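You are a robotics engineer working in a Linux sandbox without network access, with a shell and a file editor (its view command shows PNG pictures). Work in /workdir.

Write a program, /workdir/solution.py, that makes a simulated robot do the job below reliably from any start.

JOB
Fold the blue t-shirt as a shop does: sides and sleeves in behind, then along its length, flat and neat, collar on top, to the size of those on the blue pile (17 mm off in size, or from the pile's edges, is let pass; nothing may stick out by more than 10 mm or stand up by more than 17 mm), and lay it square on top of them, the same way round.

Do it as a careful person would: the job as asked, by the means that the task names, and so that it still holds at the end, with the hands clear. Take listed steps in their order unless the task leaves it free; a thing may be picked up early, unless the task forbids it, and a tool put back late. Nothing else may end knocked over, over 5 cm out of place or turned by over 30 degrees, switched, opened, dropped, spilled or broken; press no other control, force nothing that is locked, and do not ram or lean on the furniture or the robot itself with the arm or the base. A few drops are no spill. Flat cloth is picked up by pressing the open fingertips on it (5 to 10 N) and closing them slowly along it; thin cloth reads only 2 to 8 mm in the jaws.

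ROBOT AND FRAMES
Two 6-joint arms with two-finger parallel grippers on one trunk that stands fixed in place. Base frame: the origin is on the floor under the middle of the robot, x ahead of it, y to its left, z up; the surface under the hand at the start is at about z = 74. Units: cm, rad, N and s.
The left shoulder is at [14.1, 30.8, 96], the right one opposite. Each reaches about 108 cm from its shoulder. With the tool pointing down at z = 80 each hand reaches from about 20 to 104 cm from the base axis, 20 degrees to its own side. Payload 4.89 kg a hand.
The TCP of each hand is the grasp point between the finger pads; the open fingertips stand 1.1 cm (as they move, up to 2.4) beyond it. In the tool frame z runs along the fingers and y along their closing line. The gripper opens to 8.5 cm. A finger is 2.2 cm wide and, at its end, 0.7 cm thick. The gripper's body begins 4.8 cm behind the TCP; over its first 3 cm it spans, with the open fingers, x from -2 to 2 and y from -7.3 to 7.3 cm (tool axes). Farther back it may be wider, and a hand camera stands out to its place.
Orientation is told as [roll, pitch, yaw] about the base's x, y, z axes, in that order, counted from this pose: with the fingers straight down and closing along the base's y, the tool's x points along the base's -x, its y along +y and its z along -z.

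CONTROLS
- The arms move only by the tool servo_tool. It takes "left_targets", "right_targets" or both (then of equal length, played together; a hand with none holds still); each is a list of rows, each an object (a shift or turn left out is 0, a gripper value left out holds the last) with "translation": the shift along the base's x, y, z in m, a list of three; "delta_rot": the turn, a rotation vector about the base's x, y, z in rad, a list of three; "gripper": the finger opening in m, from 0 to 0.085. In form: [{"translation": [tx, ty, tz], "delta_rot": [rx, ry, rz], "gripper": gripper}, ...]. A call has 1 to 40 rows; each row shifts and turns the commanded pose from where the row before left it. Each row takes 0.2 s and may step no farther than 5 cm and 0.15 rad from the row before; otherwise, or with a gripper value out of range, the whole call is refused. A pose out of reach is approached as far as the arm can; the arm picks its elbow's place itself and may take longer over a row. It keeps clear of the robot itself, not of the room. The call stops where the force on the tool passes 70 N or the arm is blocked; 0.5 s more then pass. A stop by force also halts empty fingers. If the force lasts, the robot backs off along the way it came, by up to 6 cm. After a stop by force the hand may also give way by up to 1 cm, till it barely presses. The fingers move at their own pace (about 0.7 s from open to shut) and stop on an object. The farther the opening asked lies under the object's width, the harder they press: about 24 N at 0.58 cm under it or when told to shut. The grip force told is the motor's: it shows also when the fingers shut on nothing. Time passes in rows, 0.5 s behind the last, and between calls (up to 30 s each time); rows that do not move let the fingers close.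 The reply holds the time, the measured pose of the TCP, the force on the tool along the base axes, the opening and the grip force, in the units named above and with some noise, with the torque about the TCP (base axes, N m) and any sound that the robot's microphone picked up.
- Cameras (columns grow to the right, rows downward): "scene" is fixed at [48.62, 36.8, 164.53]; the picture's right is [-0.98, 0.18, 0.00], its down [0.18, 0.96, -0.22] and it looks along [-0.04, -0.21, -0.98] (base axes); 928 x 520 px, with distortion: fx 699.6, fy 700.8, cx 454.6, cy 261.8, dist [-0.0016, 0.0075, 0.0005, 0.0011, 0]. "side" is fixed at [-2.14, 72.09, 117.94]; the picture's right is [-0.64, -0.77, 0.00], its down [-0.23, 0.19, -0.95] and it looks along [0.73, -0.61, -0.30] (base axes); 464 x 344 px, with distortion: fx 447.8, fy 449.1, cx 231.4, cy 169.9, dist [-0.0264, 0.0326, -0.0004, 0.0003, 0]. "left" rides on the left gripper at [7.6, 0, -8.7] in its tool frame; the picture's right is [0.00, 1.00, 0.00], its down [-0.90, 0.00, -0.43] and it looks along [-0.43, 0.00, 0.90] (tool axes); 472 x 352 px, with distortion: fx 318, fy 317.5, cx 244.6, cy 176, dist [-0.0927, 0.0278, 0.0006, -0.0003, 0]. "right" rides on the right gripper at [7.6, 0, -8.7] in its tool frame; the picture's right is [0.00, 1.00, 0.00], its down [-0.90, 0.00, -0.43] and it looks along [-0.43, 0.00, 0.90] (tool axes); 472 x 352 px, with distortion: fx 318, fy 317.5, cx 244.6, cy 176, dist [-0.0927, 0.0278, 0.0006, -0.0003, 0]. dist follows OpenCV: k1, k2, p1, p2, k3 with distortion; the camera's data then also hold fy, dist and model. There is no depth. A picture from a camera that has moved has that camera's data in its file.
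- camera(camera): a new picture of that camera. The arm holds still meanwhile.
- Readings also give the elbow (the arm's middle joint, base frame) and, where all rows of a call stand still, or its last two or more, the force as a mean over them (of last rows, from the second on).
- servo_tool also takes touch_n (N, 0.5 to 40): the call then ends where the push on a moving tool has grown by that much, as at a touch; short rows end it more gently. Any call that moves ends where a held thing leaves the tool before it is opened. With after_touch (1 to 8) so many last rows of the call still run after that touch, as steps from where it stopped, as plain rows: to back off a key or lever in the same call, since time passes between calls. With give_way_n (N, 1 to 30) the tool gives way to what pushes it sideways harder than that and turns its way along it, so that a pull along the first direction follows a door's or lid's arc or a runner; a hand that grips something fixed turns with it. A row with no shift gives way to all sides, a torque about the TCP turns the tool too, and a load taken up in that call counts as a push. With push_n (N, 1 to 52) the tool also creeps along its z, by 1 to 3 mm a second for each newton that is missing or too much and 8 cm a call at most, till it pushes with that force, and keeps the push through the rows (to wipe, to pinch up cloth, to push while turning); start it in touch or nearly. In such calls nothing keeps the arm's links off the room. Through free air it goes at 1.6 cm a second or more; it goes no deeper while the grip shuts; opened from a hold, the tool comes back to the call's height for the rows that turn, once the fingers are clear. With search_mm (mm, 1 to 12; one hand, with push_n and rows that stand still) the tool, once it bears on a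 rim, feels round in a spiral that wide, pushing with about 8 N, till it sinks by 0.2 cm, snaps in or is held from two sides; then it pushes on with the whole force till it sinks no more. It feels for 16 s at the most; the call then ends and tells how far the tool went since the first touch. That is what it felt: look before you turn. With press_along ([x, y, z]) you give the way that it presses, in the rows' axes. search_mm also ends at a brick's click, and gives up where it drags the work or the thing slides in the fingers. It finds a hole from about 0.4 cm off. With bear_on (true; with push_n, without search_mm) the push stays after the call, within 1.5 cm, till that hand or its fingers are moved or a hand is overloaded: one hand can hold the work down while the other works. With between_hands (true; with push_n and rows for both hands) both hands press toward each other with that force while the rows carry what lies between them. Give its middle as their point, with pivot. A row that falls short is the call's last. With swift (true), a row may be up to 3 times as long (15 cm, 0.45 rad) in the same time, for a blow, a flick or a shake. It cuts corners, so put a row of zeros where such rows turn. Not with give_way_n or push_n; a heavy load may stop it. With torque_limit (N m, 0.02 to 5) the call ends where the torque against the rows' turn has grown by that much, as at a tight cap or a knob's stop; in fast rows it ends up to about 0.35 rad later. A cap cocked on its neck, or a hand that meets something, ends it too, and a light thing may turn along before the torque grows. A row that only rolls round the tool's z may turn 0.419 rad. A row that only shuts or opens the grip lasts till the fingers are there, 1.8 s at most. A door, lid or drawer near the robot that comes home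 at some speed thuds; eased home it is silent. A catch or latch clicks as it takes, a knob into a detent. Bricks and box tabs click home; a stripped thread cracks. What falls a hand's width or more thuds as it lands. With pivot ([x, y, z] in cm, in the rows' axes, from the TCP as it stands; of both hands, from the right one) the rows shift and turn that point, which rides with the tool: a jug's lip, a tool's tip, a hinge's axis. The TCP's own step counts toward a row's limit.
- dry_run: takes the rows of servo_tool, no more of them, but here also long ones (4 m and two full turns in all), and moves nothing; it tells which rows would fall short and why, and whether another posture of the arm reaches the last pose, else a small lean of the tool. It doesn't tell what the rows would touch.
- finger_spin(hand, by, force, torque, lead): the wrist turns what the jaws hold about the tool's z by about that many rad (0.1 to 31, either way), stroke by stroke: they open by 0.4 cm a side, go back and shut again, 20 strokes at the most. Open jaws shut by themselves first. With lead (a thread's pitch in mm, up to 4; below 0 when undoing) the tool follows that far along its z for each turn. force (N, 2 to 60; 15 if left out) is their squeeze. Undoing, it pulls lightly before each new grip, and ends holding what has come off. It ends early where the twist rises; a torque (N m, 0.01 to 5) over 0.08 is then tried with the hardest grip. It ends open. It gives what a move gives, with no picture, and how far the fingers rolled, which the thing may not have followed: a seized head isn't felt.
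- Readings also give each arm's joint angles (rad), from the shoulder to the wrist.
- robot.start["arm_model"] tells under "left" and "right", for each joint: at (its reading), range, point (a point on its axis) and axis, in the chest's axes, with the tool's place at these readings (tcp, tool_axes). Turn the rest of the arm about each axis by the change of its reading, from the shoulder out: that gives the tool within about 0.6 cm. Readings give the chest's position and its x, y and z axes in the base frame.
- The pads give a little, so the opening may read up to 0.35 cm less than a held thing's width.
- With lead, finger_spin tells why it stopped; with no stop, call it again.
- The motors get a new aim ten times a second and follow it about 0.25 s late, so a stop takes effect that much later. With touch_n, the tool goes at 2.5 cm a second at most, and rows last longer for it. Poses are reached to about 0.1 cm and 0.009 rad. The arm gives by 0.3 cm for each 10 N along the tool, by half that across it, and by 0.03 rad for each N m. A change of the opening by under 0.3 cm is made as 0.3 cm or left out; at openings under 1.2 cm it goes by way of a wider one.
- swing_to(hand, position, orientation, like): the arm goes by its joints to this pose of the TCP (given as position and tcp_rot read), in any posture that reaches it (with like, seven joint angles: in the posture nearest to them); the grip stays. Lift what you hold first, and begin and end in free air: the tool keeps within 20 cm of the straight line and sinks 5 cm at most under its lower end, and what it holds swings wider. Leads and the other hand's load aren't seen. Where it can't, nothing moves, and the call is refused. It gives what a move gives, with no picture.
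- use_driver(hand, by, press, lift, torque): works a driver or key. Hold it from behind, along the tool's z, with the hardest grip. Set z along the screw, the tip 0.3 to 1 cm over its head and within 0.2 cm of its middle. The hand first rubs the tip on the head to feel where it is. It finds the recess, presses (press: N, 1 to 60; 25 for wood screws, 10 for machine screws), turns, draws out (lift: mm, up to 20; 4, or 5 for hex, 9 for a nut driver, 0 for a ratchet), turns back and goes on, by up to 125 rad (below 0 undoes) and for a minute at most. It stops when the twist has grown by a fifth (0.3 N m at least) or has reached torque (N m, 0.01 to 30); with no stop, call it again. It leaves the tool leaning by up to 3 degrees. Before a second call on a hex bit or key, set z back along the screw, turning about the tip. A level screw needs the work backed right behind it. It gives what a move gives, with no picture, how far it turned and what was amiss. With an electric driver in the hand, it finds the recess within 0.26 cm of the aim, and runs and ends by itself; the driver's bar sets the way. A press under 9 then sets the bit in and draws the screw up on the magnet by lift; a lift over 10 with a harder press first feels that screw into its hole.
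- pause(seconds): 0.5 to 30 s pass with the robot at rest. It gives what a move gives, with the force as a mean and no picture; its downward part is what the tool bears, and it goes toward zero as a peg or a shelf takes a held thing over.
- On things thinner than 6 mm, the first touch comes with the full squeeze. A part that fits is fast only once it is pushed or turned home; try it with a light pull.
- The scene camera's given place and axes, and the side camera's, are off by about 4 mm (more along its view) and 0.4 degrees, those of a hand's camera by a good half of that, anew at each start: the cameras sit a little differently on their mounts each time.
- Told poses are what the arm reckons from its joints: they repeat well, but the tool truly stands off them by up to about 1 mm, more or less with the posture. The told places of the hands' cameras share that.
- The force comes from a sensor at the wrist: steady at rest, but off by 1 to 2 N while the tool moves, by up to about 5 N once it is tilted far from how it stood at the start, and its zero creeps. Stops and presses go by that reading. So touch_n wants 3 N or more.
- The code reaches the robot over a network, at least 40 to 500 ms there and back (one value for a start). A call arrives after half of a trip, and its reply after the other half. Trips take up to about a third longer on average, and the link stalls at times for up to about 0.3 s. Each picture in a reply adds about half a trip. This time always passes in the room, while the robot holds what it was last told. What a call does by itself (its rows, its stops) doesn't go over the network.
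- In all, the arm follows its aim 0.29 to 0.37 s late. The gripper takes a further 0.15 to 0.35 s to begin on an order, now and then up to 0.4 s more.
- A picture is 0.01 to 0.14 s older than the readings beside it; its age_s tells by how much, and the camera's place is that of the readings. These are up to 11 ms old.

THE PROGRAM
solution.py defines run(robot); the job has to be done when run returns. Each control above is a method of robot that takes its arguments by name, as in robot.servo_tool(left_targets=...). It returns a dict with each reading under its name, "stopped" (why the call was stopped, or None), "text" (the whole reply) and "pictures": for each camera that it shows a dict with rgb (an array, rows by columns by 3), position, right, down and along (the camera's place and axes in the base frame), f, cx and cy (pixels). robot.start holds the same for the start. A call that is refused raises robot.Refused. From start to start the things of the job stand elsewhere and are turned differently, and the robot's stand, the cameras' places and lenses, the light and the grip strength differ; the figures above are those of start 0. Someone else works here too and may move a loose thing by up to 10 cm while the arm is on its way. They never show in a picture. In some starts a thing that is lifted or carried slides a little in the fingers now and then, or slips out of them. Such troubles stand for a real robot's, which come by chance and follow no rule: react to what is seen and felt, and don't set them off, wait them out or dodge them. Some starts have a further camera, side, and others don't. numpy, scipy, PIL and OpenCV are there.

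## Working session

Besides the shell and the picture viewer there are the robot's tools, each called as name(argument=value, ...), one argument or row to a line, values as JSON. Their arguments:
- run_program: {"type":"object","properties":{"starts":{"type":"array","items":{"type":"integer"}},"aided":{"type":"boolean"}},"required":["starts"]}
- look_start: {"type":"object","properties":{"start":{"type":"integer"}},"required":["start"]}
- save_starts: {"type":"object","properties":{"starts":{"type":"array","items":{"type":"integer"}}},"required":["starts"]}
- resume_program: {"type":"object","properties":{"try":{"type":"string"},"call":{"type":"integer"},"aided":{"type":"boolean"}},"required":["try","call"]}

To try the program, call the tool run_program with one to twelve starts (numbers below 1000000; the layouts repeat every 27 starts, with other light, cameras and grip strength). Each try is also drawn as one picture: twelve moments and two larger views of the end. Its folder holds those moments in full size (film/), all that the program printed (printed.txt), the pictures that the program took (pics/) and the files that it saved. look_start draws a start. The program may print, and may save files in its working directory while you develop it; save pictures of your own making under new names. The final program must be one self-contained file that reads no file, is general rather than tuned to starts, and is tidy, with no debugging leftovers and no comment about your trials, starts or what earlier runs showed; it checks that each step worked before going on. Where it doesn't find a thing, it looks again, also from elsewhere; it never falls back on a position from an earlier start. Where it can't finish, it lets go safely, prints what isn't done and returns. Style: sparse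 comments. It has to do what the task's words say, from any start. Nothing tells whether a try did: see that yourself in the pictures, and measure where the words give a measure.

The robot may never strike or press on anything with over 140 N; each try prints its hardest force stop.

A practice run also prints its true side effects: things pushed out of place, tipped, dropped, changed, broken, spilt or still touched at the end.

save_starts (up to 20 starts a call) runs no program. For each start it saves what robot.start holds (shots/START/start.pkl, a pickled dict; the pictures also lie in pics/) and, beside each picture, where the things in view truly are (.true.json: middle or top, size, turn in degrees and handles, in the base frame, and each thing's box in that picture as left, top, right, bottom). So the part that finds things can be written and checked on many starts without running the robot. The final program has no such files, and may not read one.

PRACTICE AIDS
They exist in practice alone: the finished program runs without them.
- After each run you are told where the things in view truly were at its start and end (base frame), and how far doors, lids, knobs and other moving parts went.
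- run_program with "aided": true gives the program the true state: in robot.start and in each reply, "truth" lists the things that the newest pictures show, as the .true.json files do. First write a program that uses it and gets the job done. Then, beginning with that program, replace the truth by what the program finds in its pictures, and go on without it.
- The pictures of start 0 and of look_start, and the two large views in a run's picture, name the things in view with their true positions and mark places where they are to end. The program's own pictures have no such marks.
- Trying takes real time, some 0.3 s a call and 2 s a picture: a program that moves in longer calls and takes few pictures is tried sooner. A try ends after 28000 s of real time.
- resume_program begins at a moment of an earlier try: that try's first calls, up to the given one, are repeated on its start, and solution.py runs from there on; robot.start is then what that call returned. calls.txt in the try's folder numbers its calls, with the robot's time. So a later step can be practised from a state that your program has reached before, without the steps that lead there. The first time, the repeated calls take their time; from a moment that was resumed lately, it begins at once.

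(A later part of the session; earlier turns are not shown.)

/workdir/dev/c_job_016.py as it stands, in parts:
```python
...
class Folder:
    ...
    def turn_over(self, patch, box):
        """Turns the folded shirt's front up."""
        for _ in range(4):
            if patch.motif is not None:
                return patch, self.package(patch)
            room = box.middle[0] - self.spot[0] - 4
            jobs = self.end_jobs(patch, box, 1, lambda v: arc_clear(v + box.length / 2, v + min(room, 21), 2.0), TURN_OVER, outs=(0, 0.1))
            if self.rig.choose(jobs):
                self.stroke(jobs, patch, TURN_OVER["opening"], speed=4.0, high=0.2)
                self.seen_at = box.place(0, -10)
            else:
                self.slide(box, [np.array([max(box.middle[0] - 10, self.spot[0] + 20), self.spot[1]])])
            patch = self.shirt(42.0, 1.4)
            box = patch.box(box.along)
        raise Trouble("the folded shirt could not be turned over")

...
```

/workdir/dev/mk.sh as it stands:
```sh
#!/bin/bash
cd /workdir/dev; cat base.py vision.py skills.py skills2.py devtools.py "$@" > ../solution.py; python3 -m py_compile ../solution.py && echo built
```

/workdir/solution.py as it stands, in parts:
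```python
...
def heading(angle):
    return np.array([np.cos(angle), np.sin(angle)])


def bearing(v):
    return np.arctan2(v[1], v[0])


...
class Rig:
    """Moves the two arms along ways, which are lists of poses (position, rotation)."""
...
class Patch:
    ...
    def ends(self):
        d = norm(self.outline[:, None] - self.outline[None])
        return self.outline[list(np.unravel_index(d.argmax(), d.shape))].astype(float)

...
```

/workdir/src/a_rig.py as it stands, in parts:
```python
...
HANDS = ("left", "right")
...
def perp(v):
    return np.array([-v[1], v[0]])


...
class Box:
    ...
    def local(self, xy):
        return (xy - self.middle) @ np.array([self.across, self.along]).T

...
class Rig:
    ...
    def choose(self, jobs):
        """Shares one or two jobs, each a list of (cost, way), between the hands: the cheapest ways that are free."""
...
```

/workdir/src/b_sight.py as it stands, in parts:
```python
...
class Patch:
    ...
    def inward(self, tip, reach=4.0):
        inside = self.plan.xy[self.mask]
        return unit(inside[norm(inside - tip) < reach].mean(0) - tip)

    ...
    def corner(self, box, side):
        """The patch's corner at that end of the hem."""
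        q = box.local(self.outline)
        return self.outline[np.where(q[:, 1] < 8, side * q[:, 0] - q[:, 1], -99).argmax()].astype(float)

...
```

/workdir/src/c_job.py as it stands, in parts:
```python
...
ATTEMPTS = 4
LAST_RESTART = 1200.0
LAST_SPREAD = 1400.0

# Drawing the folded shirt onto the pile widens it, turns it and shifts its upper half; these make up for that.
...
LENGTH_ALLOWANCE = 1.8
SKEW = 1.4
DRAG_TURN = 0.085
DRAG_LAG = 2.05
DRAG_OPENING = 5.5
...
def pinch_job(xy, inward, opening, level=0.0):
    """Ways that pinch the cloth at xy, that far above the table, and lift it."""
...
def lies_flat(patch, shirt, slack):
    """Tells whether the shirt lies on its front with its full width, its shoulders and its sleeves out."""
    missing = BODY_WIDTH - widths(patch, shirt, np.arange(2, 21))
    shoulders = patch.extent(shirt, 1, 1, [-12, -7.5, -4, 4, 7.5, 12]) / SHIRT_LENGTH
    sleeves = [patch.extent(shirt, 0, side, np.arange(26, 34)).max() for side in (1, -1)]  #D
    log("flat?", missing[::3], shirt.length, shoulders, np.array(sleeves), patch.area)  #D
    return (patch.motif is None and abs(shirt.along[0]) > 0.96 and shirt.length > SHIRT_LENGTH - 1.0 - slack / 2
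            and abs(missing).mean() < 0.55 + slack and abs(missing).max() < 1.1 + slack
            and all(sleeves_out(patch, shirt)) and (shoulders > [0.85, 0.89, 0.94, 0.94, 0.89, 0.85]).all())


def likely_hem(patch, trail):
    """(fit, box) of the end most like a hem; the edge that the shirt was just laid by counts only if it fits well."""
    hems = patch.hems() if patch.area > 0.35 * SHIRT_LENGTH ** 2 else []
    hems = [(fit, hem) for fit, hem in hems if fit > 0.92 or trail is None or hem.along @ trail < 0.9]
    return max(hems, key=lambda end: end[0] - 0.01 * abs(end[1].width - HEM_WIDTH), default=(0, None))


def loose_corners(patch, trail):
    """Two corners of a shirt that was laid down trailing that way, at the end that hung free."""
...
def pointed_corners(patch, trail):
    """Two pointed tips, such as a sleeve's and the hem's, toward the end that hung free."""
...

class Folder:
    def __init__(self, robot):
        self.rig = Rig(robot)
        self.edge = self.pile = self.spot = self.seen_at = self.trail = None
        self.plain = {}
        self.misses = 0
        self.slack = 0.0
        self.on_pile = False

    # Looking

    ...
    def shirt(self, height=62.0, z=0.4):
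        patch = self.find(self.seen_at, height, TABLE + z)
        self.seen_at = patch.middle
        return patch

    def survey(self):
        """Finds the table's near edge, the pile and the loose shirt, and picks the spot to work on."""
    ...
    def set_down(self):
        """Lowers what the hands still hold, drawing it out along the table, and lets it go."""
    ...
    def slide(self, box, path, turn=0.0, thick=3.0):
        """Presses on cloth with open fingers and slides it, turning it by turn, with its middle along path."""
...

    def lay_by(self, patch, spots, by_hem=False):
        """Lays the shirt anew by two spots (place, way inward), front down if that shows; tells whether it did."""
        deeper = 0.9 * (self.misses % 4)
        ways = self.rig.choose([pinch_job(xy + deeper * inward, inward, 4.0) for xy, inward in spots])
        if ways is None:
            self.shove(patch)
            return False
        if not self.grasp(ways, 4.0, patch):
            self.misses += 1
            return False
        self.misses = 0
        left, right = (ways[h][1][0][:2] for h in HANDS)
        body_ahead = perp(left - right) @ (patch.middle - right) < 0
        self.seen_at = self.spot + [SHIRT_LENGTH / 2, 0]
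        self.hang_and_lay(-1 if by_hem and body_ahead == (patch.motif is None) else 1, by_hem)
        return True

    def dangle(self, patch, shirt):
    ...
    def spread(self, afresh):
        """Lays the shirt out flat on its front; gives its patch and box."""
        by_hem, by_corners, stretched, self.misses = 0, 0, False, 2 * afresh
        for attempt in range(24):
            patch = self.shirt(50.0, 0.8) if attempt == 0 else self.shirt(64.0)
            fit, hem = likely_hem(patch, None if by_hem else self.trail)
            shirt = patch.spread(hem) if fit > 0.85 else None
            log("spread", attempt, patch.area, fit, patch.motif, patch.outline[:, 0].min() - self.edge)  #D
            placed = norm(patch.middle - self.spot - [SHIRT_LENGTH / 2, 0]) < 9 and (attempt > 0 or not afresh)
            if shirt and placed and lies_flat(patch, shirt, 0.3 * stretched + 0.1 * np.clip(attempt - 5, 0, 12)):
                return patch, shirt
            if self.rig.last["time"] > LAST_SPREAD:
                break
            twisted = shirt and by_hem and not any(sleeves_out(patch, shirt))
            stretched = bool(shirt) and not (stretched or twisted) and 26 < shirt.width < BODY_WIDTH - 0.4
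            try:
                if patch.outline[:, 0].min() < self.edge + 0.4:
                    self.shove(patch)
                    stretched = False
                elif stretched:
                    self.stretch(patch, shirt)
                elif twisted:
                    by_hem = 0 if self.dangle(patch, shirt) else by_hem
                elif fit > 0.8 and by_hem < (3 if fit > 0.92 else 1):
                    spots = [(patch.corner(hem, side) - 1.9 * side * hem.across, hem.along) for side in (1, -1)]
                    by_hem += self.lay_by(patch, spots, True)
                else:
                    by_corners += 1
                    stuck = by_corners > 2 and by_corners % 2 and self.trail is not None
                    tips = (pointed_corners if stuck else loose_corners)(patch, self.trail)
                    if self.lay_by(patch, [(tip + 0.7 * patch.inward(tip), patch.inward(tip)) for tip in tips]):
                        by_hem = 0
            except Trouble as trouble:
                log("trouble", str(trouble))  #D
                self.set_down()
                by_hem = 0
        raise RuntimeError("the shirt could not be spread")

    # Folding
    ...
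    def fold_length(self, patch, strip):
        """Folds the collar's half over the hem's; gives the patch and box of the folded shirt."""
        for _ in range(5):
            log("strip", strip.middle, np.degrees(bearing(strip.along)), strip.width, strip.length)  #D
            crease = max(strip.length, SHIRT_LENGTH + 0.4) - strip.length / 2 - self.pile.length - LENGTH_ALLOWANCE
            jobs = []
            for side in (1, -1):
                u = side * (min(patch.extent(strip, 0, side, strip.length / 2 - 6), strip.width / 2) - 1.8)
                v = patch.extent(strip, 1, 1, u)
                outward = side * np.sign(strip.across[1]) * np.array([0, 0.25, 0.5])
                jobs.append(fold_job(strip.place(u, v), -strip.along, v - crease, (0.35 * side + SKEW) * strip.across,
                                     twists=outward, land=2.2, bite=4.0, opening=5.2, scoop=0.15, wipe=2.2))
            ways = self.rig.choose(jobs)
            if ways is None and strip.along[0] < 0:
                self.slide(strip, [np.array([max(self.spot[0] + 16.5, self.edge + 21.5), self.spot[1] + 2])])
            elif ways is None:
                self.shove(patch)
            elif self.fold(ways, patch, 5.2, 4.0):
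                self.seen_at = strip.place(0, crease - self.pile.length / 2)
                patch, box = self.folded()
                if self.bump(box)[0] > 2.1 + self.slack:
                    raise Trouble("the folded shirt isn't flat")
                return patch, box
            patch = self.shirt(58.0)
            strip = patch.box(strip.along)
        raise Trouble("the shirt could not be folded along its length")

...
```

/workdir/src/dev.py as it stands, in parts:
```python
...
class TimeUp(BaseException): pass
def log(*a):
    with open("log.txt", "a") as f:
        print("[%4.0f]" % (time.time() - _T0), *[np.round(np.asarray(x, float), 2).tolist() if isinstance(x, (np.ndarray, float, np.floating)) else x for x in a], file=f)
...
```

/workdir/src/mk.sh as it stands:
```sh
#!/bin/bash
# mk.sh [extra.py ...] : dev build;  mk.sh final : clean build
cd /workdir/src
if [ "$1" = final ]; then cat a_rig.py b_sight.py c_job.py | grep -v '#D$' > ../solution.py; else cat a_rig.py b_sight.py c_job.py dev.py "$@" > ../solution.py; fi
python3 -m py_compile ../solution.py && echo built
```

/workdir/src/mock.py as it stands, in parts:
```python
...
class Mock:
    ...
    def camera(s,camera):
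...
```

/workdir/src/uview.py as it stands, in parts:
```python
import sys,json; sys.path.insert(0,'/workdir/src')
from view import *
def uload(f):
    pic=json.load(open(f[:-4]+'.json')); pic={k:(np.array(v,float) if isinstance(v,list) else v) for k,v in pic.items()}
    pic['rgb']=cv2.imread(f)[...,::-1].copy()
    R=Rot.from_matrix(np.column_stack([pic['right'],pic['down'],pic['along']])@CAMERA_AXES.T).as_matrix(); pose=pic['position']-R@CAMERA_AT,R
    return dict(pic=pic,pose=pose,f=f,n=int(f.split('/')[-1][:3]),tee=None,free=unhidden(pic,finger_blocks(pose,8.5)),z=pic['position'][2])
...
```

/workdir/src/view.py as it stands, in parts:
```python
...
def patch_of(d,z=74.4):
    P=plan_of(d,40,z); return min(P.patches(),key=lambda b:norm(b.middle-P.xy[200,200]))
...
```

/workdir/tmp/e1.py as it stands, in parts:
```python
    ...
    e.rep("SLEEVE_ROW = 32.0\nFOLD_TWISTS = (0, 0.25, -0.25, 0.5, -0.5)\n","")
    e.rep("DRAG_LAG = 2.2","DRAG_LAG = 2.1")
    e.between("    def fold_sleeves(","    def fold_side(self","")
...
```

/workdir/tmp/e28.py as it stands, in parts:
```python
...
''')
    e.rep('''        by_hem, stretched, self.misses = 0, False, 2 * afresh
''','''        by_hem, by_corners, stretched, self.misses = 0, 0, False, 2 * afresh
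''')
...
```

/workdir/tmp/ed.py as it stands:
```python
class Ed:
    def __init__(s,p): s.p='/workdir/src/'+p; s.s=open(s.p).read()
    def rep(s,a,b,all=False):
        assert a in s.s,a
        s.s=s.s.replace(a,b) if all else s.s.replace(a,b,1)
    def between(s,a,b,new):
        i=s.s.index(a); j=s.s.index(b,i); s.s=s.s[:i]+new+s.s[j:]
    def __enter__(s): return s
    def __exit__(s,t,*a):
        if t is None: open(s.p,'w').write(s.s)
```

View /workdir/tmp/s2.png

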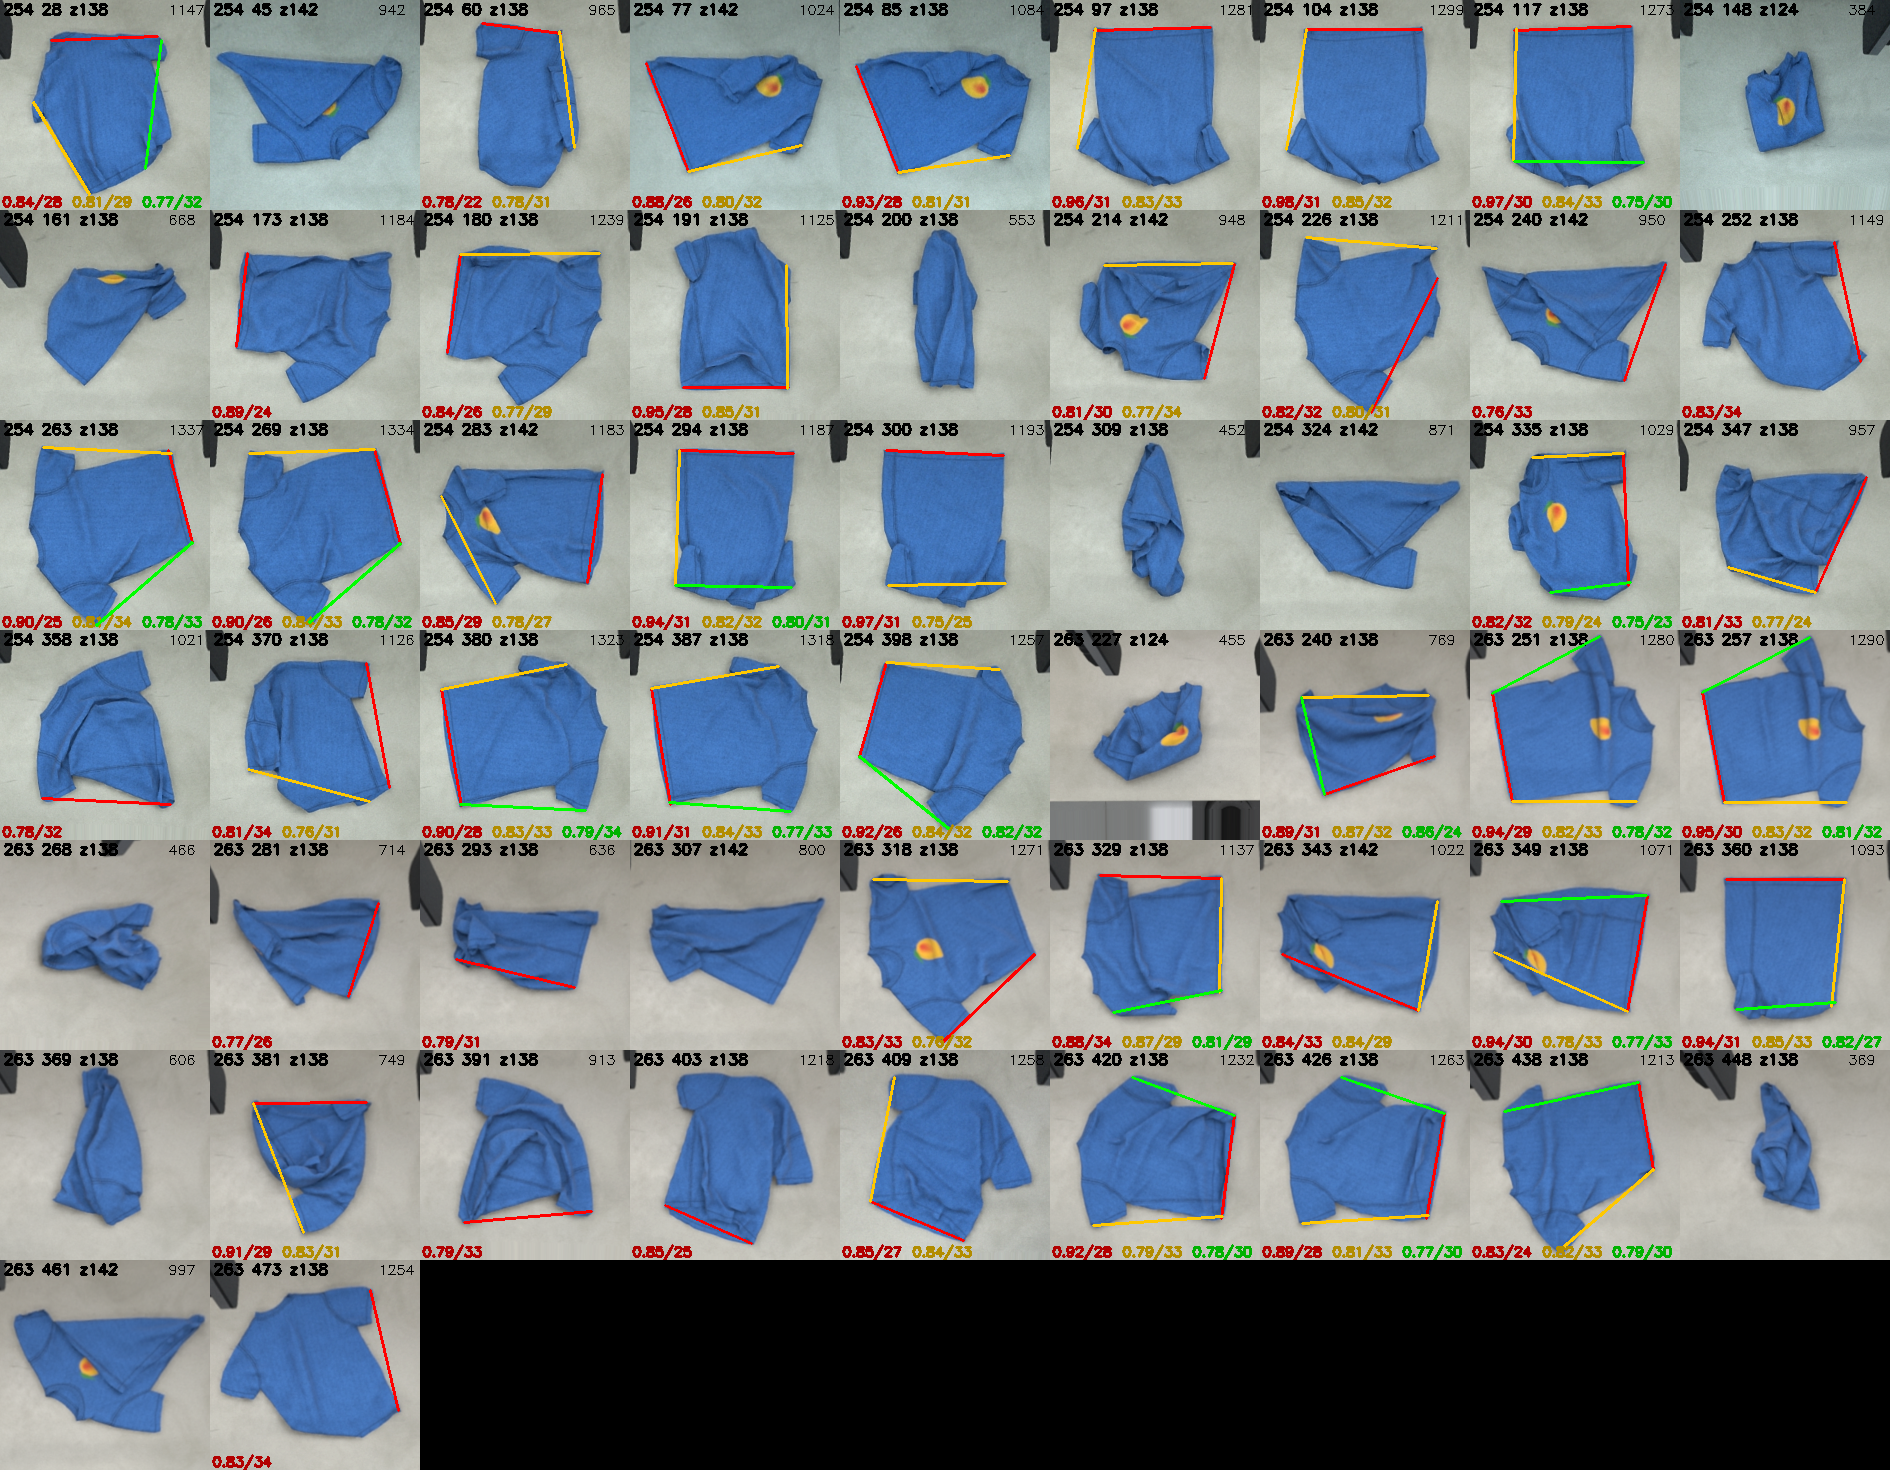

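View /workdir/tmp/s3.png

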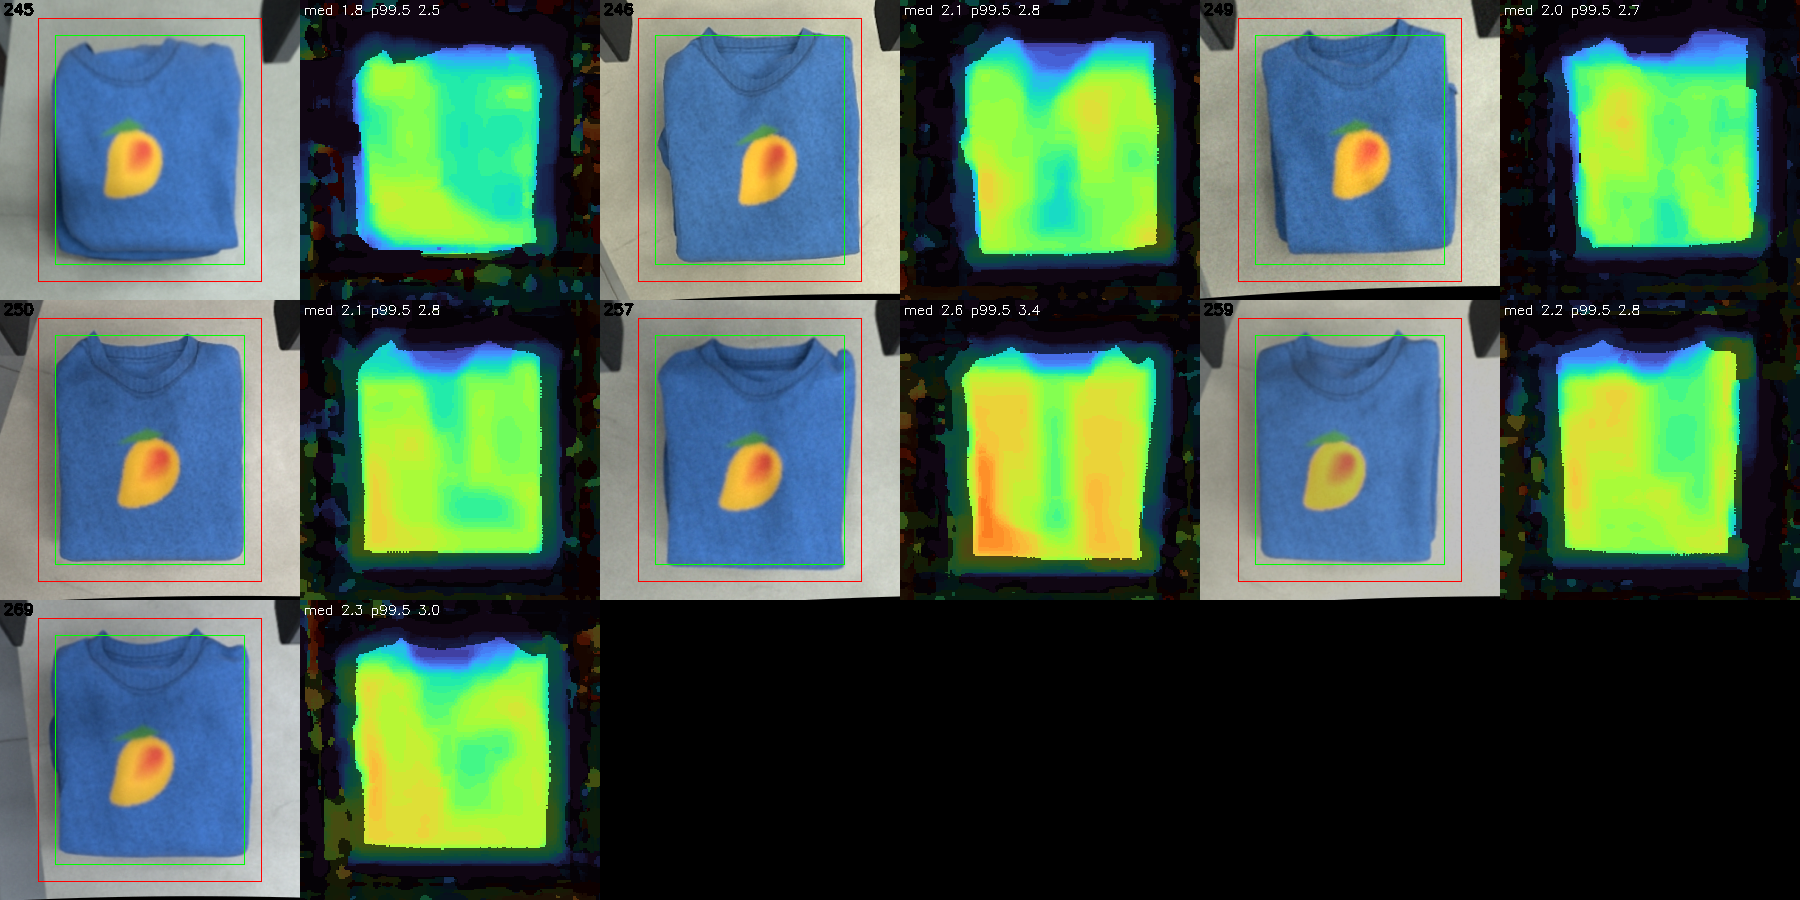

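```bash
cd /workdir; cat > tmp/e29.py <<'E'
import sys; sys.path.insert(0,'/workdir/tmp')
from ed import Ed
with Ed('c_job.py') as e:
    e.rep("LAST_RESTART = 1200.0\nLAST_SPREAD = 1400.0\n","LAST_RESTART = 2500.0\nLAST_SPREAD = 3300.0\n")
    e.rep("SKEW = 1.4","SKEW = 1.2")
    e.rep("DRAG_LAG = 2.05","DRAG_LAG = 2.2")
    e.rep('''    """Tells whether the shirt lies on its front with its full width, its shoulders and its sleeves out."""''',
          '''    """Tells whether the shirt lies on its front, collar away, with its full width, shoulders and sleeves out."""''')
    e.rep("abs(shirt.along[0]) > 0.96","shirt.along[0] > 0.96")
    e.rep('''

class Folder:''','''

def side_corners(patch, hem):
    """The hem's corner and the sleeve's tip on the shirt's nearer or wider side."""
    u, v = hem.local(patch.outline).T
    side = max((1, -1), key=lambda s: np.where(v > 20, s * u, 0).max() - 20 * s * hem.across[0])
    return patch.corner(hem, side), patch.outline[np.where(v > 20, side * u + 0.3 * v, v - 99).argmax()]


def lands_on_front(patch, ways):
    """Tells whether the shirt, pinched in these ways and swept toward the robot, comes to lie on its front."""
    left, right = (ways[hand][1][0][:2] for hand in HANDS)
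    return (perp(left - right) @ (patch.middle - right) < 0) == (patch.motif is None)


class Folder:''')
    e.rep('''    def lay_by(self, patch, spots, by_hem=False):
        """Lays the shirt anew by two spots (place, way inward), front down if that shows; tells whether it did."""
        deeper = 0.9 * (self.misses % 4)
        ways = self.rig.choose([pinch_job(xy + deeper * inward, inward, 4.0) for xy, inward in spots])
        if ways is None:''','''    def pinches(self, spots):
        """Ways to pinch two spots (place, way inward); they go deeper after each miss."""
        deeper = 0.9 * (self.misses % 4)
        return self.rig.choose([pinch_job(xy + deeper * inward, inward, 4.0) for xy, inward in spots])

    def lay_by(self, patch, ways, by_hem=False):
        """Takes the shirt up by two pinches and lays it down again; tells whether it did."""
        if ways is None:''')
    e.rep('''        left, right = (ways[h][1][0][:2] for h in HANDS)
        body_ahead = perp(left - right) @ (patch.middle - right) < 0
''','')
    e.rep('''-1 if by_hem and body_ahead == (patch.motif is None) else 1, by_hem)
        return True
''','''-1 if by_hem and lands_on_front(patch, ways) else 1, by_hem)
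        return True

    def lay_anew(self, patch, by_hem, attempt):
        """Lays the shirt by its hem, by a side to turn it over, or by two corners; gives the lays in a row by a hem."""
        fit, hem = likely_hem(patch, self.trail)
        in_a_row = by_hem if hem and self.trail is not None and hem.along @ self.trail >= 0.9 else 0
        vary = attempt > 6 and attempt % 5 == 3
        if fit > 0.8 and in_a_row < 3:
            ways = self.pinches([(patch.corner(hem, side) - 1.9 * side * hem.across, hem.along) for side in (1, -1)])
            log("hem", fit, hem.width, hem.along, in_a_row, ways and lands_on_front(patch, ways))  #D
            if ways is None or fit < 0.845 or lands_on_front(patch, ways) or vary and attempt > 15:
                return in_a_row + 1 if self.lay_by(patch, ways, True) else by_hem
            tips = side_corners(patch, hem)
        elif vary and self.trail is not None:
            tips = pointed_corners(patch, self.trail)
        else:
            tips = loose_corners(patch, self.trail)
        log("corners", np.array(tips))  #D
        ways = self.pinches([(tip + 0.7 * patch.inward(tip), patch.inward(tip)) for tip in tips])
        return 0 if self.lay_by(patch, ways) else by_hem
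''')
    e.rep('''        by_hem, by_corners, stretched, self.misses = 0, 0, False, 2 * afresh
        for attempt in range(24):''','''        by_hem, stretched, self.misses = 0, False, 2 * afresh
        for attempt in itertools.count():''')
    e.rep('''                break
            twisted = shirt and by_hem and not any''','''                raise RuntimeError("the shirt could not be spread")
            twisted = shirt and by_hem and shirt.along[0] > 0.9 and not any''')
    e.rep('''                elif fit > 0.8 and by_hem < (3 if fit > 0.92 else 1):
                    spots = [(patch.corner(hem, side) - 1.9 * side * hem.across, hem.along) for side in (1, -1)]
                    by_hem += self.lay_by(patch, spots, True)
                else:
                    by_corners += 1
                    stuck = by_corners > 2 and by_corners % 2 and self.trail is not None
                    tips = (pointed_corners if stuck else loose_corners)(patch, self.trail)
                    if self.lay_by(patch, [(tip + 0.7 * patch.inward(tip), patch.inward(tip)) for tip in tips]):
                        by_hem = 0
''','''                else:
                    by_hem = self.lay_anew(patch, by_hem, attempt)
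''')
    e.rep('''                by_hem = 0
        raise RuntimeError("the shirt could not be spread")
''','''                by_hem = 0
''')
    e.rep('''            if ways is None and strip.along[0] < 0:
                self.slide(strip, [np.array([max(self.spot[0] + 16.5, self.edge + 21.5), self.spot[1] + 2])])
            elif ways is None:
''','''            if ways is None:
''')
E
python3 tmp/e29.py; src/mk.sh
cat > tmp/m5.py <<'E'
import sys,os,glob; sys.path.insert(0,'/workdir/src')
from uview import uload,patch_of
from mock import *
os.chdir('/workdir/tmp')
s=int(sys.argv[1]); m=Mock(s%27); f=S.Folder(m); f.survey()
def fake(patch,ways,by_hem=False):
    print('   ','HEM' if by_hem else 'corners',ways and {h:w[1][0][:2].round().tolist() for h,w in ways.items()},ways and ('way -1' if by_hem and S.lands_on_front(patch,ways) else 'way +1 -> '+('front up' if S.lands_on_front(patch,ways) else 'back up'))); return True
f.lay_by=fake
for spec in sys.argv[2:]:
    n,t=map(int,spec.split(':'))
    p=patch_of(uload(glob.glob(f'/workdir/runs/028_start{s}/pics/{n:03d}_*.png')[0])); f.trail=t*S.AHEAD
    fit,hem=S.likely_hem(p,f.trail); print(s,n,'%.2f'%fit,hem and hem.along.round(1),'front' if p.motif is not None else 'back',end='')
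    f.lay_anew(p,1,4)
E
(python3 tmp/m5.py 254 85:-1 104:-1 180:-1 269:1 283:-1 300:-1 387:1 398:-1 > tmp/o1.txt 2>&1 & (python3 tmp/m5.py 263 38:-1 257:1 329:1 349:-1 360:-1 426:1 438:-1; python3 tmp/m5.py 266 36:-1 297:-1 328:-1 339:-1 422:-1 439:1) > tmp/o2.txt 2>&1; wait); grep -a -v "^#\|^survey\|^pile\|^edge" tmp/o1.txt tmp/o2.txt | cut -d: -f2- | cut -c1-200; sed -n 1,83p src/dev.py | head -60
```

```text
built
Traceback (most recent call last):
  File "/workdir/tmp/m5.py", line 5, in <module>
    s=int(sys.argv[1]); m=Mock(s%27); f=S.Folder(m); f.survey()
                                                     ~~~~~~~~^^
  File "/workdir/solution.py", line 694, in survey
    self.rig.travel({hand: self.viewpoint(hand, places[hand], 62.0)[1] for hand in HANDS}, grip=OPEN)
    ~~~~~~~~~~~~~~~^^^^^^^^^^^^^^^^^^^^^^^^^^^^^^^^^^^^^^^^^^^^^^^^^^^^^^^^^^^^^^^^^^^^^^^^^^^^^^^^^^
  File "/workdir/solution.py", line 299, in travel
    if self.follow(best[1], grip=grip):
       ~~~~~~~~~~~^^^^^^^^^^^^^^^^^^^^
  File "/workdir/solution.py", line 249, in follow
    self.servo({hand: r[i:i + 40] for hand, r in rows.items()}, **options)
    ~~~~~~~~~~^^^^^^^^^^^^^^^^^^^^^^^^^^^^^^^^^^^^^^^^^^^^^^^^^^^^^^^^^^^^
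  File "/workdir/solution.py", line 1325, in _logged
    _servo(self, rows, **o)
    ~~~~~~^^^^^^^^^^^^^^^^^
  File "/workdir/solution.py", line 200, in servo
    self.last = self.robot.servo_tool(**{hand + "_targets": r for hand, r in rows.items()}, **options)
                ~~~~~~~~~~~~~~~~~~~~~^^^^^^^^^^^^^^^^^^^^^^^^^^^^^^^^^^^^^^^^^^^^^^^^^^^^^^^^^^^^^^^^^
  File "/workdir/dev/mock.py", line 36, in servo_tool
    c=s.rig.clearance(s.pose)
  File "/workdir/solution.py", line 261, in clearance
    balls = [self.balls(hand, pose) for hand, pose in zip(steps, poses)]
             ~~~~~~~~~~^^^^^^^^^^^^
  File "/workdir/solution.py", line 206, in balls
    b = self.arm[hand].balls(*pose)
TypeError: Arm.balls() takes 3 positional arguments but 4 were given
Traceback (most recent call last):
  File "/workdir/tmp/m5.py", line 5, in <module>
    s=int(sys.argv[1]); m=Mock(s%27); f=S.Folder(m); f.survey()
                                                     ~~~~~~~~^^
  File "/workdir/solution.py", line 694, in survey
    self.rig.travel({hand: self.viewpoint(hand, places[hand], 62.0)[1] for hand in HANDS}, grip=OPEN)
    ~~~~~~~~~~~~~~~^^^^^^^^^^^^^^^^^^^^^^^^^^^^^^^^^^^^^^^^^^^^^^^^^^^^^^^^^^^^^^^^^^^^^^^^^^^^^^^^^^
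  File "/workdir/solution.py", line 299, in travel
    if self.follow(best[1], grip=grip):
       ~~~~~~~~~~~^^^^^^^^^^^^^^^^^^^^
  File "/workdir/solution.py", line 249, in follow
    self.servo({hand: r[i:i + 40] for hand, r in rows.items()}, **options)
    ~~~~~~~~~~^^^^^^^^^^^^^^^^^^^^^^^^^^^^^^^^^^^^^^^^^^^^^^^^^^^^^^^^^^^^
  File "/workdir/solution.py", line 1325, in _logged
    _servo(self, rows, **o)
    ~~~~~~^^^^^^^^^^^^^^^^^
  File "/workdir/solution.py", line 200, in servo
    self.last = self.robot.servo_tool(**{hand + "_targets": r for hand, r in rows.items()}, **options)
                ~~~~~~~~~~~~~~~~~~~~~^^^^^^^^^^^^^^^^^^^^^^^^^^^^^^^^^^^^^^^^^^^^^^^^^^^^^^^^^^^^^^^^^
  File "/workdir/dev/mock.py", line 36, in servo_tool
    c=s.rig.clearance(s.pose)
  File "/workdir/solution.py", line 261, in clearance
    balls = [self.balls(hand, pose) for hand, pose in zip(steps, poses)]
             ~~~~~~~~~~^^^^^^^^^^^^
  File "/workdir/solution.py", line 206, in balls
    b = self.arm[hand].balls(*pose)
TypeError: Arm.balls() takes 3 positional arguments but 4 were given
Traceback (most recent call last):
  File "/workdir/tmp/m5.py", line 5, in <module>
    s=int(sys.argv[1]); m=Mock(s%27); f=S.Folder(m); f.survey()
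                                                     ~~~~~~~~^^
  File "/workdir/solution.py", line 694, in survey
    self.rig.travel({hand: self.viewpoint(hand, places[hand], 62.0)[1] for hand in HANDS}, grip=OPEN)
    ~~~~~~~~~~~~~~~^^^^^^^^^^^^^^^^^^^^^^^^^^^^^^^^^^^^^^^^^^^^^^^^^^^^^^^^^^^^^^^^^^^^^^^^^^^^^^^^^^
  File "/workdir/solution.py", line 299, in travel
    if self.follow(best[1], grip=grip):
       ~~~~~~~~~~~^^^^^^^^^^^^^^^^^^^^
  File "/workdir/solution.py", line 249, in follow
    self.servo({hand: r[i:i + 40] for hand, r in rows.items()}, **options)
    ~~~~~~~~~~^^^^^^^^^^^^^^^^^^^^^^^^^^^^^^^^^^^^^^^^^^^^^^^^^^^^^^^^^^^^
  File "/workdir/solution.py", line 1325, in _logged
    _servo(self, rows, **o)
    ~~~~~~^^^^^^^^^^^^^^^^^
  File "/workdir/solution.py", line 200, in servo
    self.last = self.robot.servo_tool(**{hand + "_targets": r for hand, r in rows.items()}, **options)
                ~~~~~~~~~~~~~~~~~~~~~^^^^^^^^^^^^^^^^^^^^^^^^^^^^^^^^^^^^^^^^^^^^^^^^^^^^^^^^^^^^^^^^^
  File "/workdir/dev/mock.py", line 36, in servo_tool
    c=s.rig.clearance(s.pose)
  File "/workdir/solution.py", line 261, in clearance
    balls = [self.balls(hand, pose) for hand, pose in zip(steps, poses)]
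             ~~~~~~~~~~^^^^^^^^^^^^
  File "/workdir/solution.py", line 206, in balls
    b = self.arm[hand].balls(*pose)
TypeError: Arm.balls() takes 3 positional arguments but 4 were given


import time, pickle, json, traceback
_T0 = time.time()
CAP = 3300
DEV_SLACK = 2.0
class TimeUp(BaseException): pass
def log(*a):
    with open("log.txt", "a") as f:
        print("[%4.0f]" % (time.time() - _T0), *[np.round(np.asarray(x, float), 2).tolist() if isinstance(x, (np.ndarray, float, np.floating)) else x for x in a], file=f)
_servo = Rig.servo
def _logged(self, rows, **o):
    _servo(self, rows, **o)
    r = self.last
    if time.time() - _T0 > CAP: raise TimeUp()
    self.calls = getattr(self, "calls", 0) + 1
    extra = [l for l in r["text"].split("\n") if l and not l.startswith(("left_", "right_", "chest", "time", "left joints", "right joints"))]
    log("#%d t=%.1f n=%d" % (self.calls, r["time"], len(next(iter(rows.values())))), o or "", *[(h[0], r[h + "_position"], r[h + "_opening"], r[h + "_contact_force"]) for h in rows], *extra)
Rig.servo = _logged
def _picture(self, camera):
    r = self.robot.camera(camera=camera)
    self.calls = getattr(self, "calls", 0) + 1
    t = [x for x in r.get("truth") or [] if x["name"] == "blue t-shirt"]
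    log("#%d pic" % self.calls, camera, *[(x["centre"], x["top_z"]) for x in t])
    pic = r["pictures"][camera]
    if type(self.robot).__name__ != "Mock":
        pickle.dump(dict(pic=pic, pose=self.pose(camera) if camera in HANDS else None, truth=r.get("truth"), camera=camera, tag=getattr(self, "tag", None), by=[f.name for f in traceback.extract_stack()][-7:-1]), open("p%03d.pkl" % self.calls, "wb"))
    return pic
Rig.picture = _picture
_ARM = {'left': {'point': [[6.0, 42.0, 0.0], [8.95, 28.52, 0.0], [8.95, 28.52, 0.0], [3.4, 40.71, 42.41], [40.27, 48.77, 31.8], [42.98, 36.36, 31.8], [52.76, 38.49, 21.81]], 'axis': [[0.0, 0.0, -1.0], [-0.2134, 0.977, 0.0], [0.0, 0.0, 0.0], [-0.2134, 0.977, 0.0], [0.2134, -0.977, 0.0], [0.977, 0.2134, 0.0008], [-0.0009, 0.0005, 1.0]], 'tcp': [52.77, 38.49, 7.6]}, 'right': {'point': [[6.0, -42.0, 0.0], [3.12, -28.5, 0.0], [3.12, -28.5, 0.0], [14.6, -39.45, 41.55], [51.75, -31.52, 31.87], [49.1, -19.1, 31.87], [58.86, -17.02, 21.85]], 'axis': [[0.0, 0.0, 1.0], [-0.2087, 0.978, 0.0], [0.0, 0.0, 0.0], [-0.2087, 0.978, 0.0], [0.2087, -0.978, 0.0], [-0.978, -0.2087, 0.0019], [-0.0019, -0.0004, -1.0]], 'tcp': [58.83, -17.02, 7.64]}}
_init = Rig.__init__
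def _init2(self, robot):
    robot.start.setdefault("arm_model", _ARM)
    robot.start.setdefault("chest position", [0, 0, 96])
    _init(self, robot)
Rig.__init__ = _init2
def side_view(f, target, offsets=((-8, -30, 12),)):
    rig = f.rig
    for off in offsets:
        eye = np.asarray(target) + off
        for hand in HANDS:
            d = unit((np.asarray(target) - eye)[:2])
            for a in (0, .5, -.5, 1, -1, 1.57, -1.57, np.pi):
                along = unit(target - eye); right = unit(cross(along, UP)); down = cross(along, right)
                right, down = right * np.cos(a) + down * np.sin(a), down * np.cos(a) - right * np.sin(a)
                R = Rot.from_matrix(np.column_stack([right, down, along]) @ CAMERA_AXES.T).as_matrix()
                pose = eye - R @ CAMERA_AT, R
                if R[2, 2] < -0.6 and pose[0][2] > 87 and all(rig.balls(hand, (pose[0] + k * UP, R)) is not None for k in (0, 3)) and rig.spares_other(hand, [pose]):
                    other = HANDS[hand == "left"]
                    rig.travel({hand: pose, other: rig.park(hand, [pose])})
                    rig.picture(hand)
                    return

def relief_views(f, middle, z, ahead=AHEAD, height=31):
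    rig = f.rig
    views = {hand: f.viewpoint(hand, middle, z - TABLE + height, ahead) for hand in HANDS}
    hand = min(HANDS, key=lambda h: views[h][0] - 0.1 * SIDE[h] * (middle[1] + 12))
    other = HANDS[hand == "left"]
    p, R = views[hand][1]
    rig.travel({hand: (p, R), other: rig.home(other, middle[1])}, grip=OPEN)
```

```bash
cd /workdir; sed -i 's/^from uview import uload,patch_of$//; s/^from mock import \*$/from mock import *\nfrom uview import uload,patch_of/' tmp/m5.py
(python3 tmp/m5.py 254 85:-1 104:-1 180:-1 269:1 283:-1 300:-1 387:1 398:-1 > tmp/o1.txt 2>&1 & (python3 tmp/m5.py 263 38:-1 257:1 329:1 349:-1 360:-1 426:1 438:-1; python3 tmp/m5.py 266 36:-1 297:-1 328:-1 339:-1 422:-1 439:1) > tmp/o2.txt 2>&1; wait); cat tmp/o1.txt tmp/o2.txt | cut -c1-200; grep -n "def choose" -A26 src/a_rig.py; tail -22 src/dev.py | cut -c1-160; tail -3 runs/024_start178/log.txt | cut -c1-100
```

```text
254 85 0.93 [ 0.4 -0.9] front    corners {'left': [58.0, 8.0], 'right': [62.0, -20.0]} way +1 -> back up
254 104 0.98 [-1.  0.] back    corners {'left': [87.0, 15.0], 'right': [56.0, 20.0]} way +1 -> front up
254 180 0.84 [-0.1 -1. ] back    HEM {'left': [84.0, 19.0], 'right': [61.0, 22.0]} way -1
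254 269 0.90 [-0.3  1. ] back    HEM {'left': [64.0, -22.0], 'right': [86.0, -16.0]} way -1
254 283 0.85 [0.1 1. ] front    corners {'right': [57.0, -15.0], 'left': [51.0, 9.0]} way +1 -> back up
254 300 0.97 [-1.  0.] back    corners {'right': [86.0, -15.0], 'left': [52.0, -16.0]} way +1 -> front up
254 387 0.91 [ 0.2 -1. ] back    HEM {'left': [76.0, 21.0], 'right': [48.0, 17.0]} way -1
254 398 0.92 [-0.3 -1. ] back    corners {'left': [63.0, 20.0], 'right': [44.0, -3.0]} way +1 -> front up
263 38 0.93 [0.9 0.4] back    HEM {'left': [47.0, 3.0], 'right': [58.0, -19.0]} way -1
263 257 0.95 [ 0.2 -1. ] front    corners {'left': [45.0, 16.0], 'right': [45.0, -15.0]} way +1 -> back up
263 329 0.87 [0. 1.] back    HEM {'left': [57.0, -16.0], 'right': [84.0, -17.0]} way -1
263 349 0.94 [0.2 1. ] front    corners {'right': [57.0, -13.0], 'left': [61.0, 11.0]} way +1 -> back up
263 360 0.94 [-1.  0.] back    corners {'left': [86.0, 15.0], 'right': [53.0, 13.0]} way +1 -> front up
263 426 0.89 [0.2 1. ] back    HEM {'left': [47.0, -17.0], 'right': [72.0, -22.0]} way -1
263 438 0.82 [0.8 0.7] back    HEM {'left': [44.0, 7.0], 'right': [64.0, -16.0]} way -1
266 36 0.94 [0.9 0.4] back    HEM {'left': [49.0, 3.0], 'right': [60.0, -20.0]} way -1
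266 297 0.80 [0.1 1. ] front    corners {'right': [55.0, -14.0], 'left': [58.0, 18.0]} way +1 -> back up
266 328 0.87 [0.1 1. ] front    corners {'right': [63.0, -14.0], 'left': [59.0, 11.0]} way +1 -> back up
266 339 0.94 [-1.   0.1] back    corners {'right': [89.0, -14.0], 'left': [56.0, -11.0]} way +1 -> front up
266 422 0.93 [ 1. -0.] back    HEM {'left': [60.0, 15.0], 'right': [59.0, -12.0]} way -1
266 439 0.97 [ 1. -0.] front    corners {'left': [47.0, -14.0], 'right': [79.0, -23.0]} way +1 -> back up
303:    def choose(self, jobs):
304-        """Shares one or two jobs, each a list of (cost, way), between the hands: the cheapest ways that are free."""
305-        def free(hand, job):
306-            found = []
307-            for cost, way in sorted(job, key=lambda option: option[0]):
308-                balls = list(itertools.takewhile(lambda b: b is not None, (self.balls(hand, pose) for pose in way)))
309-                if len(balls) == len(way) and (len(jobs) > 1 or self.spares_other(hand, way)):
310-                    found.append((cost - 0.004 * SIDE[hand] * way[0][0][1], way, balls))
311-                if len(found) == (1 if len(jobs) == 1 else 36):
312-                    break
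313-            return found
314-
315-        options = [(sum(o[0] for o in combo), order, combo) for order in itertools.permutations(HANDS, len(jobs))
316-                   for combo in itertools.product(*map(free, order, jobs))]
317-        best = np.inf, None
318-        for cost, order, combo in sorted(options, key=lambda option: option[0]):
319-            if cost >= best[0]:
320-                break
321-            room = min(map(gap, combo[0][2], combo[1][2])) if len(combo) == 2 else np.inf
322-            cost += 0.3 * max(4.5 - room, 0)
323-            if room > 1 and cost < best[0]:
324-                best = cost, {hand: o[1] for hand, o in zip(order, combo)}
325-        return best[1]
        q = p + at(a * ahead + b * perp(ahead), 0)
        if rig.balls(hand, (q, R)) is not None:
            rig.move({hand: [(q, R)] * 2}); rig.picture(hand)

def with_relief(name, where, tag=None):
    old = getattr(Folder, name)
    def new(f, *a, **k):
        r = old(f, *a, **k)
        f.rig.tag = tag or name; relief_views(f, *where(f, r)); f.rig.tag = None
        log("relief", name)
        return r
    setattr(Folder, name, new)
def all_reliefs():
    with_relief("fold_sides", lambda f, r: (r[1].place(0, 9), 76))
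    with_relief("line_up", lambda f, r: (r[1].middle, 76.5, r[1].along))

def side_views(f):
    f.rig.tag = "side"
    pile = f.pile
    for u, v in ((-30, -4), (-22, 24), (-4, -28)):
        side_view(f, at(pile.middle, pile.top), offsets=[at(u * pile.across + v * pile.along, z) for z in (13, 17, 22)])
    f.rig.tag = None
[2331] #134 t=317.2 n=9  ('l', [64.09, 60.86, 91.8], 8.49, [-1.1, 0.3, -1.4]) ('r', [42.0, -42.02, 1
[2333] #135 pic left ([44.0, 68.0, 81.5], 83.6)
[2340] #136 t=323.0 n=22  ('l', [42.14, 48.09, 112.0], 8.49, [0.1, 0.3, 0.1]) ('r', [42.04, -47.91, 
```

```bash
cd /workdir; src/mk.sh final; awk 'length>120' solution.py; cp solution.py dev/final_029.py; cp src/c_job.py dev/c_job_029.py
cat > src/t29.py <<'E'

CAP = 1400
def _pic(self, camera):
    self.calls = getattr(self, "calls", 0) + 1
    log("#%d pic" % self.calls, camera)
    return self.robot.camera(camera=camera)["pictures"][camera]
Rig.picture = _pic
def run(robot):
    f = Folder(robot); f.survey()
    mode = int(round(f.edge / 5 + f.pile.middle[1] / 7)) % 4
    def by(patch, tips):
        try: f.lay_by(patch, f.pinches([(tip + 0.7 * patch.inward(tip), patch.inward(tip)) for tip in tips]))
        except Trouble as t: log("trouble", str(t)); f.set_down()
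    patch = f.shirt(50.0, 0.8)
    log("MODE", mode)
    if mode:
        a, b = patch.ends(); d = heading(bearing(a - b) + (0, 0.9, 1.57, 2.25)[mode]); T = patch.tips()
        by(patch, [T[(T @ d).argmax()], T[(T @ d).argmin()]])
    else:
        by(patch, patch.ends()); patch = f.shirt(64.0); fit, hem = likely_hem(patch, f.trail)
        by(patch, side_corners(patch, hem) if hem else loose_corners(patch, f.trail))
    for k in range(6):
        t = f.rig.last["time"]
        patch, shirt = f.spread(False)
        print("spread from", t, "to", f.rig.last["time"], flush=True); log("SPREAD")
        by(patch, side_corners(patch, shirt))
    raise TimeUp()
E
(python3 src/mock.py 1 2>&1 | grep -a "t=\|Not done\|anew\|Error" | cut -c1-100 & python3 src/mock.py 13 2>&1 | grep -a "t=\|Not done\|anew\|Error" | cut -c1-100; wait)
src/mk.sh t29.py; timeout 25 python3 src/mock.py 4 2>&1 | cut -c1-160 | tail -8; grep -a "MODE\|hem\|corners" tmp/mock/4/log.txt | head -5
```

```text
built
1 t=323 calls 168 cpu 5 clear 2.2 slides 2 ('', 106, 5, -100.0, [('l', [69.0, 79.0, 80.0], [0.0, -0.
13 t=341 calls 190 cpu 6 clear 6.3 slides 2 ('', 118, 5, -100.0, [('l', [71.0, 45.0, 80.0], [-0.0, 0
built
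spread from 392.59999999999116 to 443.1999999999892
Traceback (most recent call last):
  File "/workdir/src/mock.py", line 105, in <module>
    try: S.run(m)
         ~~~~~^^^
  File "/workdir/solution.py", line 1422, in run
    raise TimeUp()
solution.TimeUp
[   1] MODE 2
[   2] hem 0.95 29.16 [0.9, 0.44] 0 True
[   3] hem 0.96 29.16 [0.9, 0.44] 0 True
[   4] hem 0.95 29.25 [0.9, 0.44] 0 True
[   5] hem 0.95 29.16 [0.9, 0.44] 0 True
```

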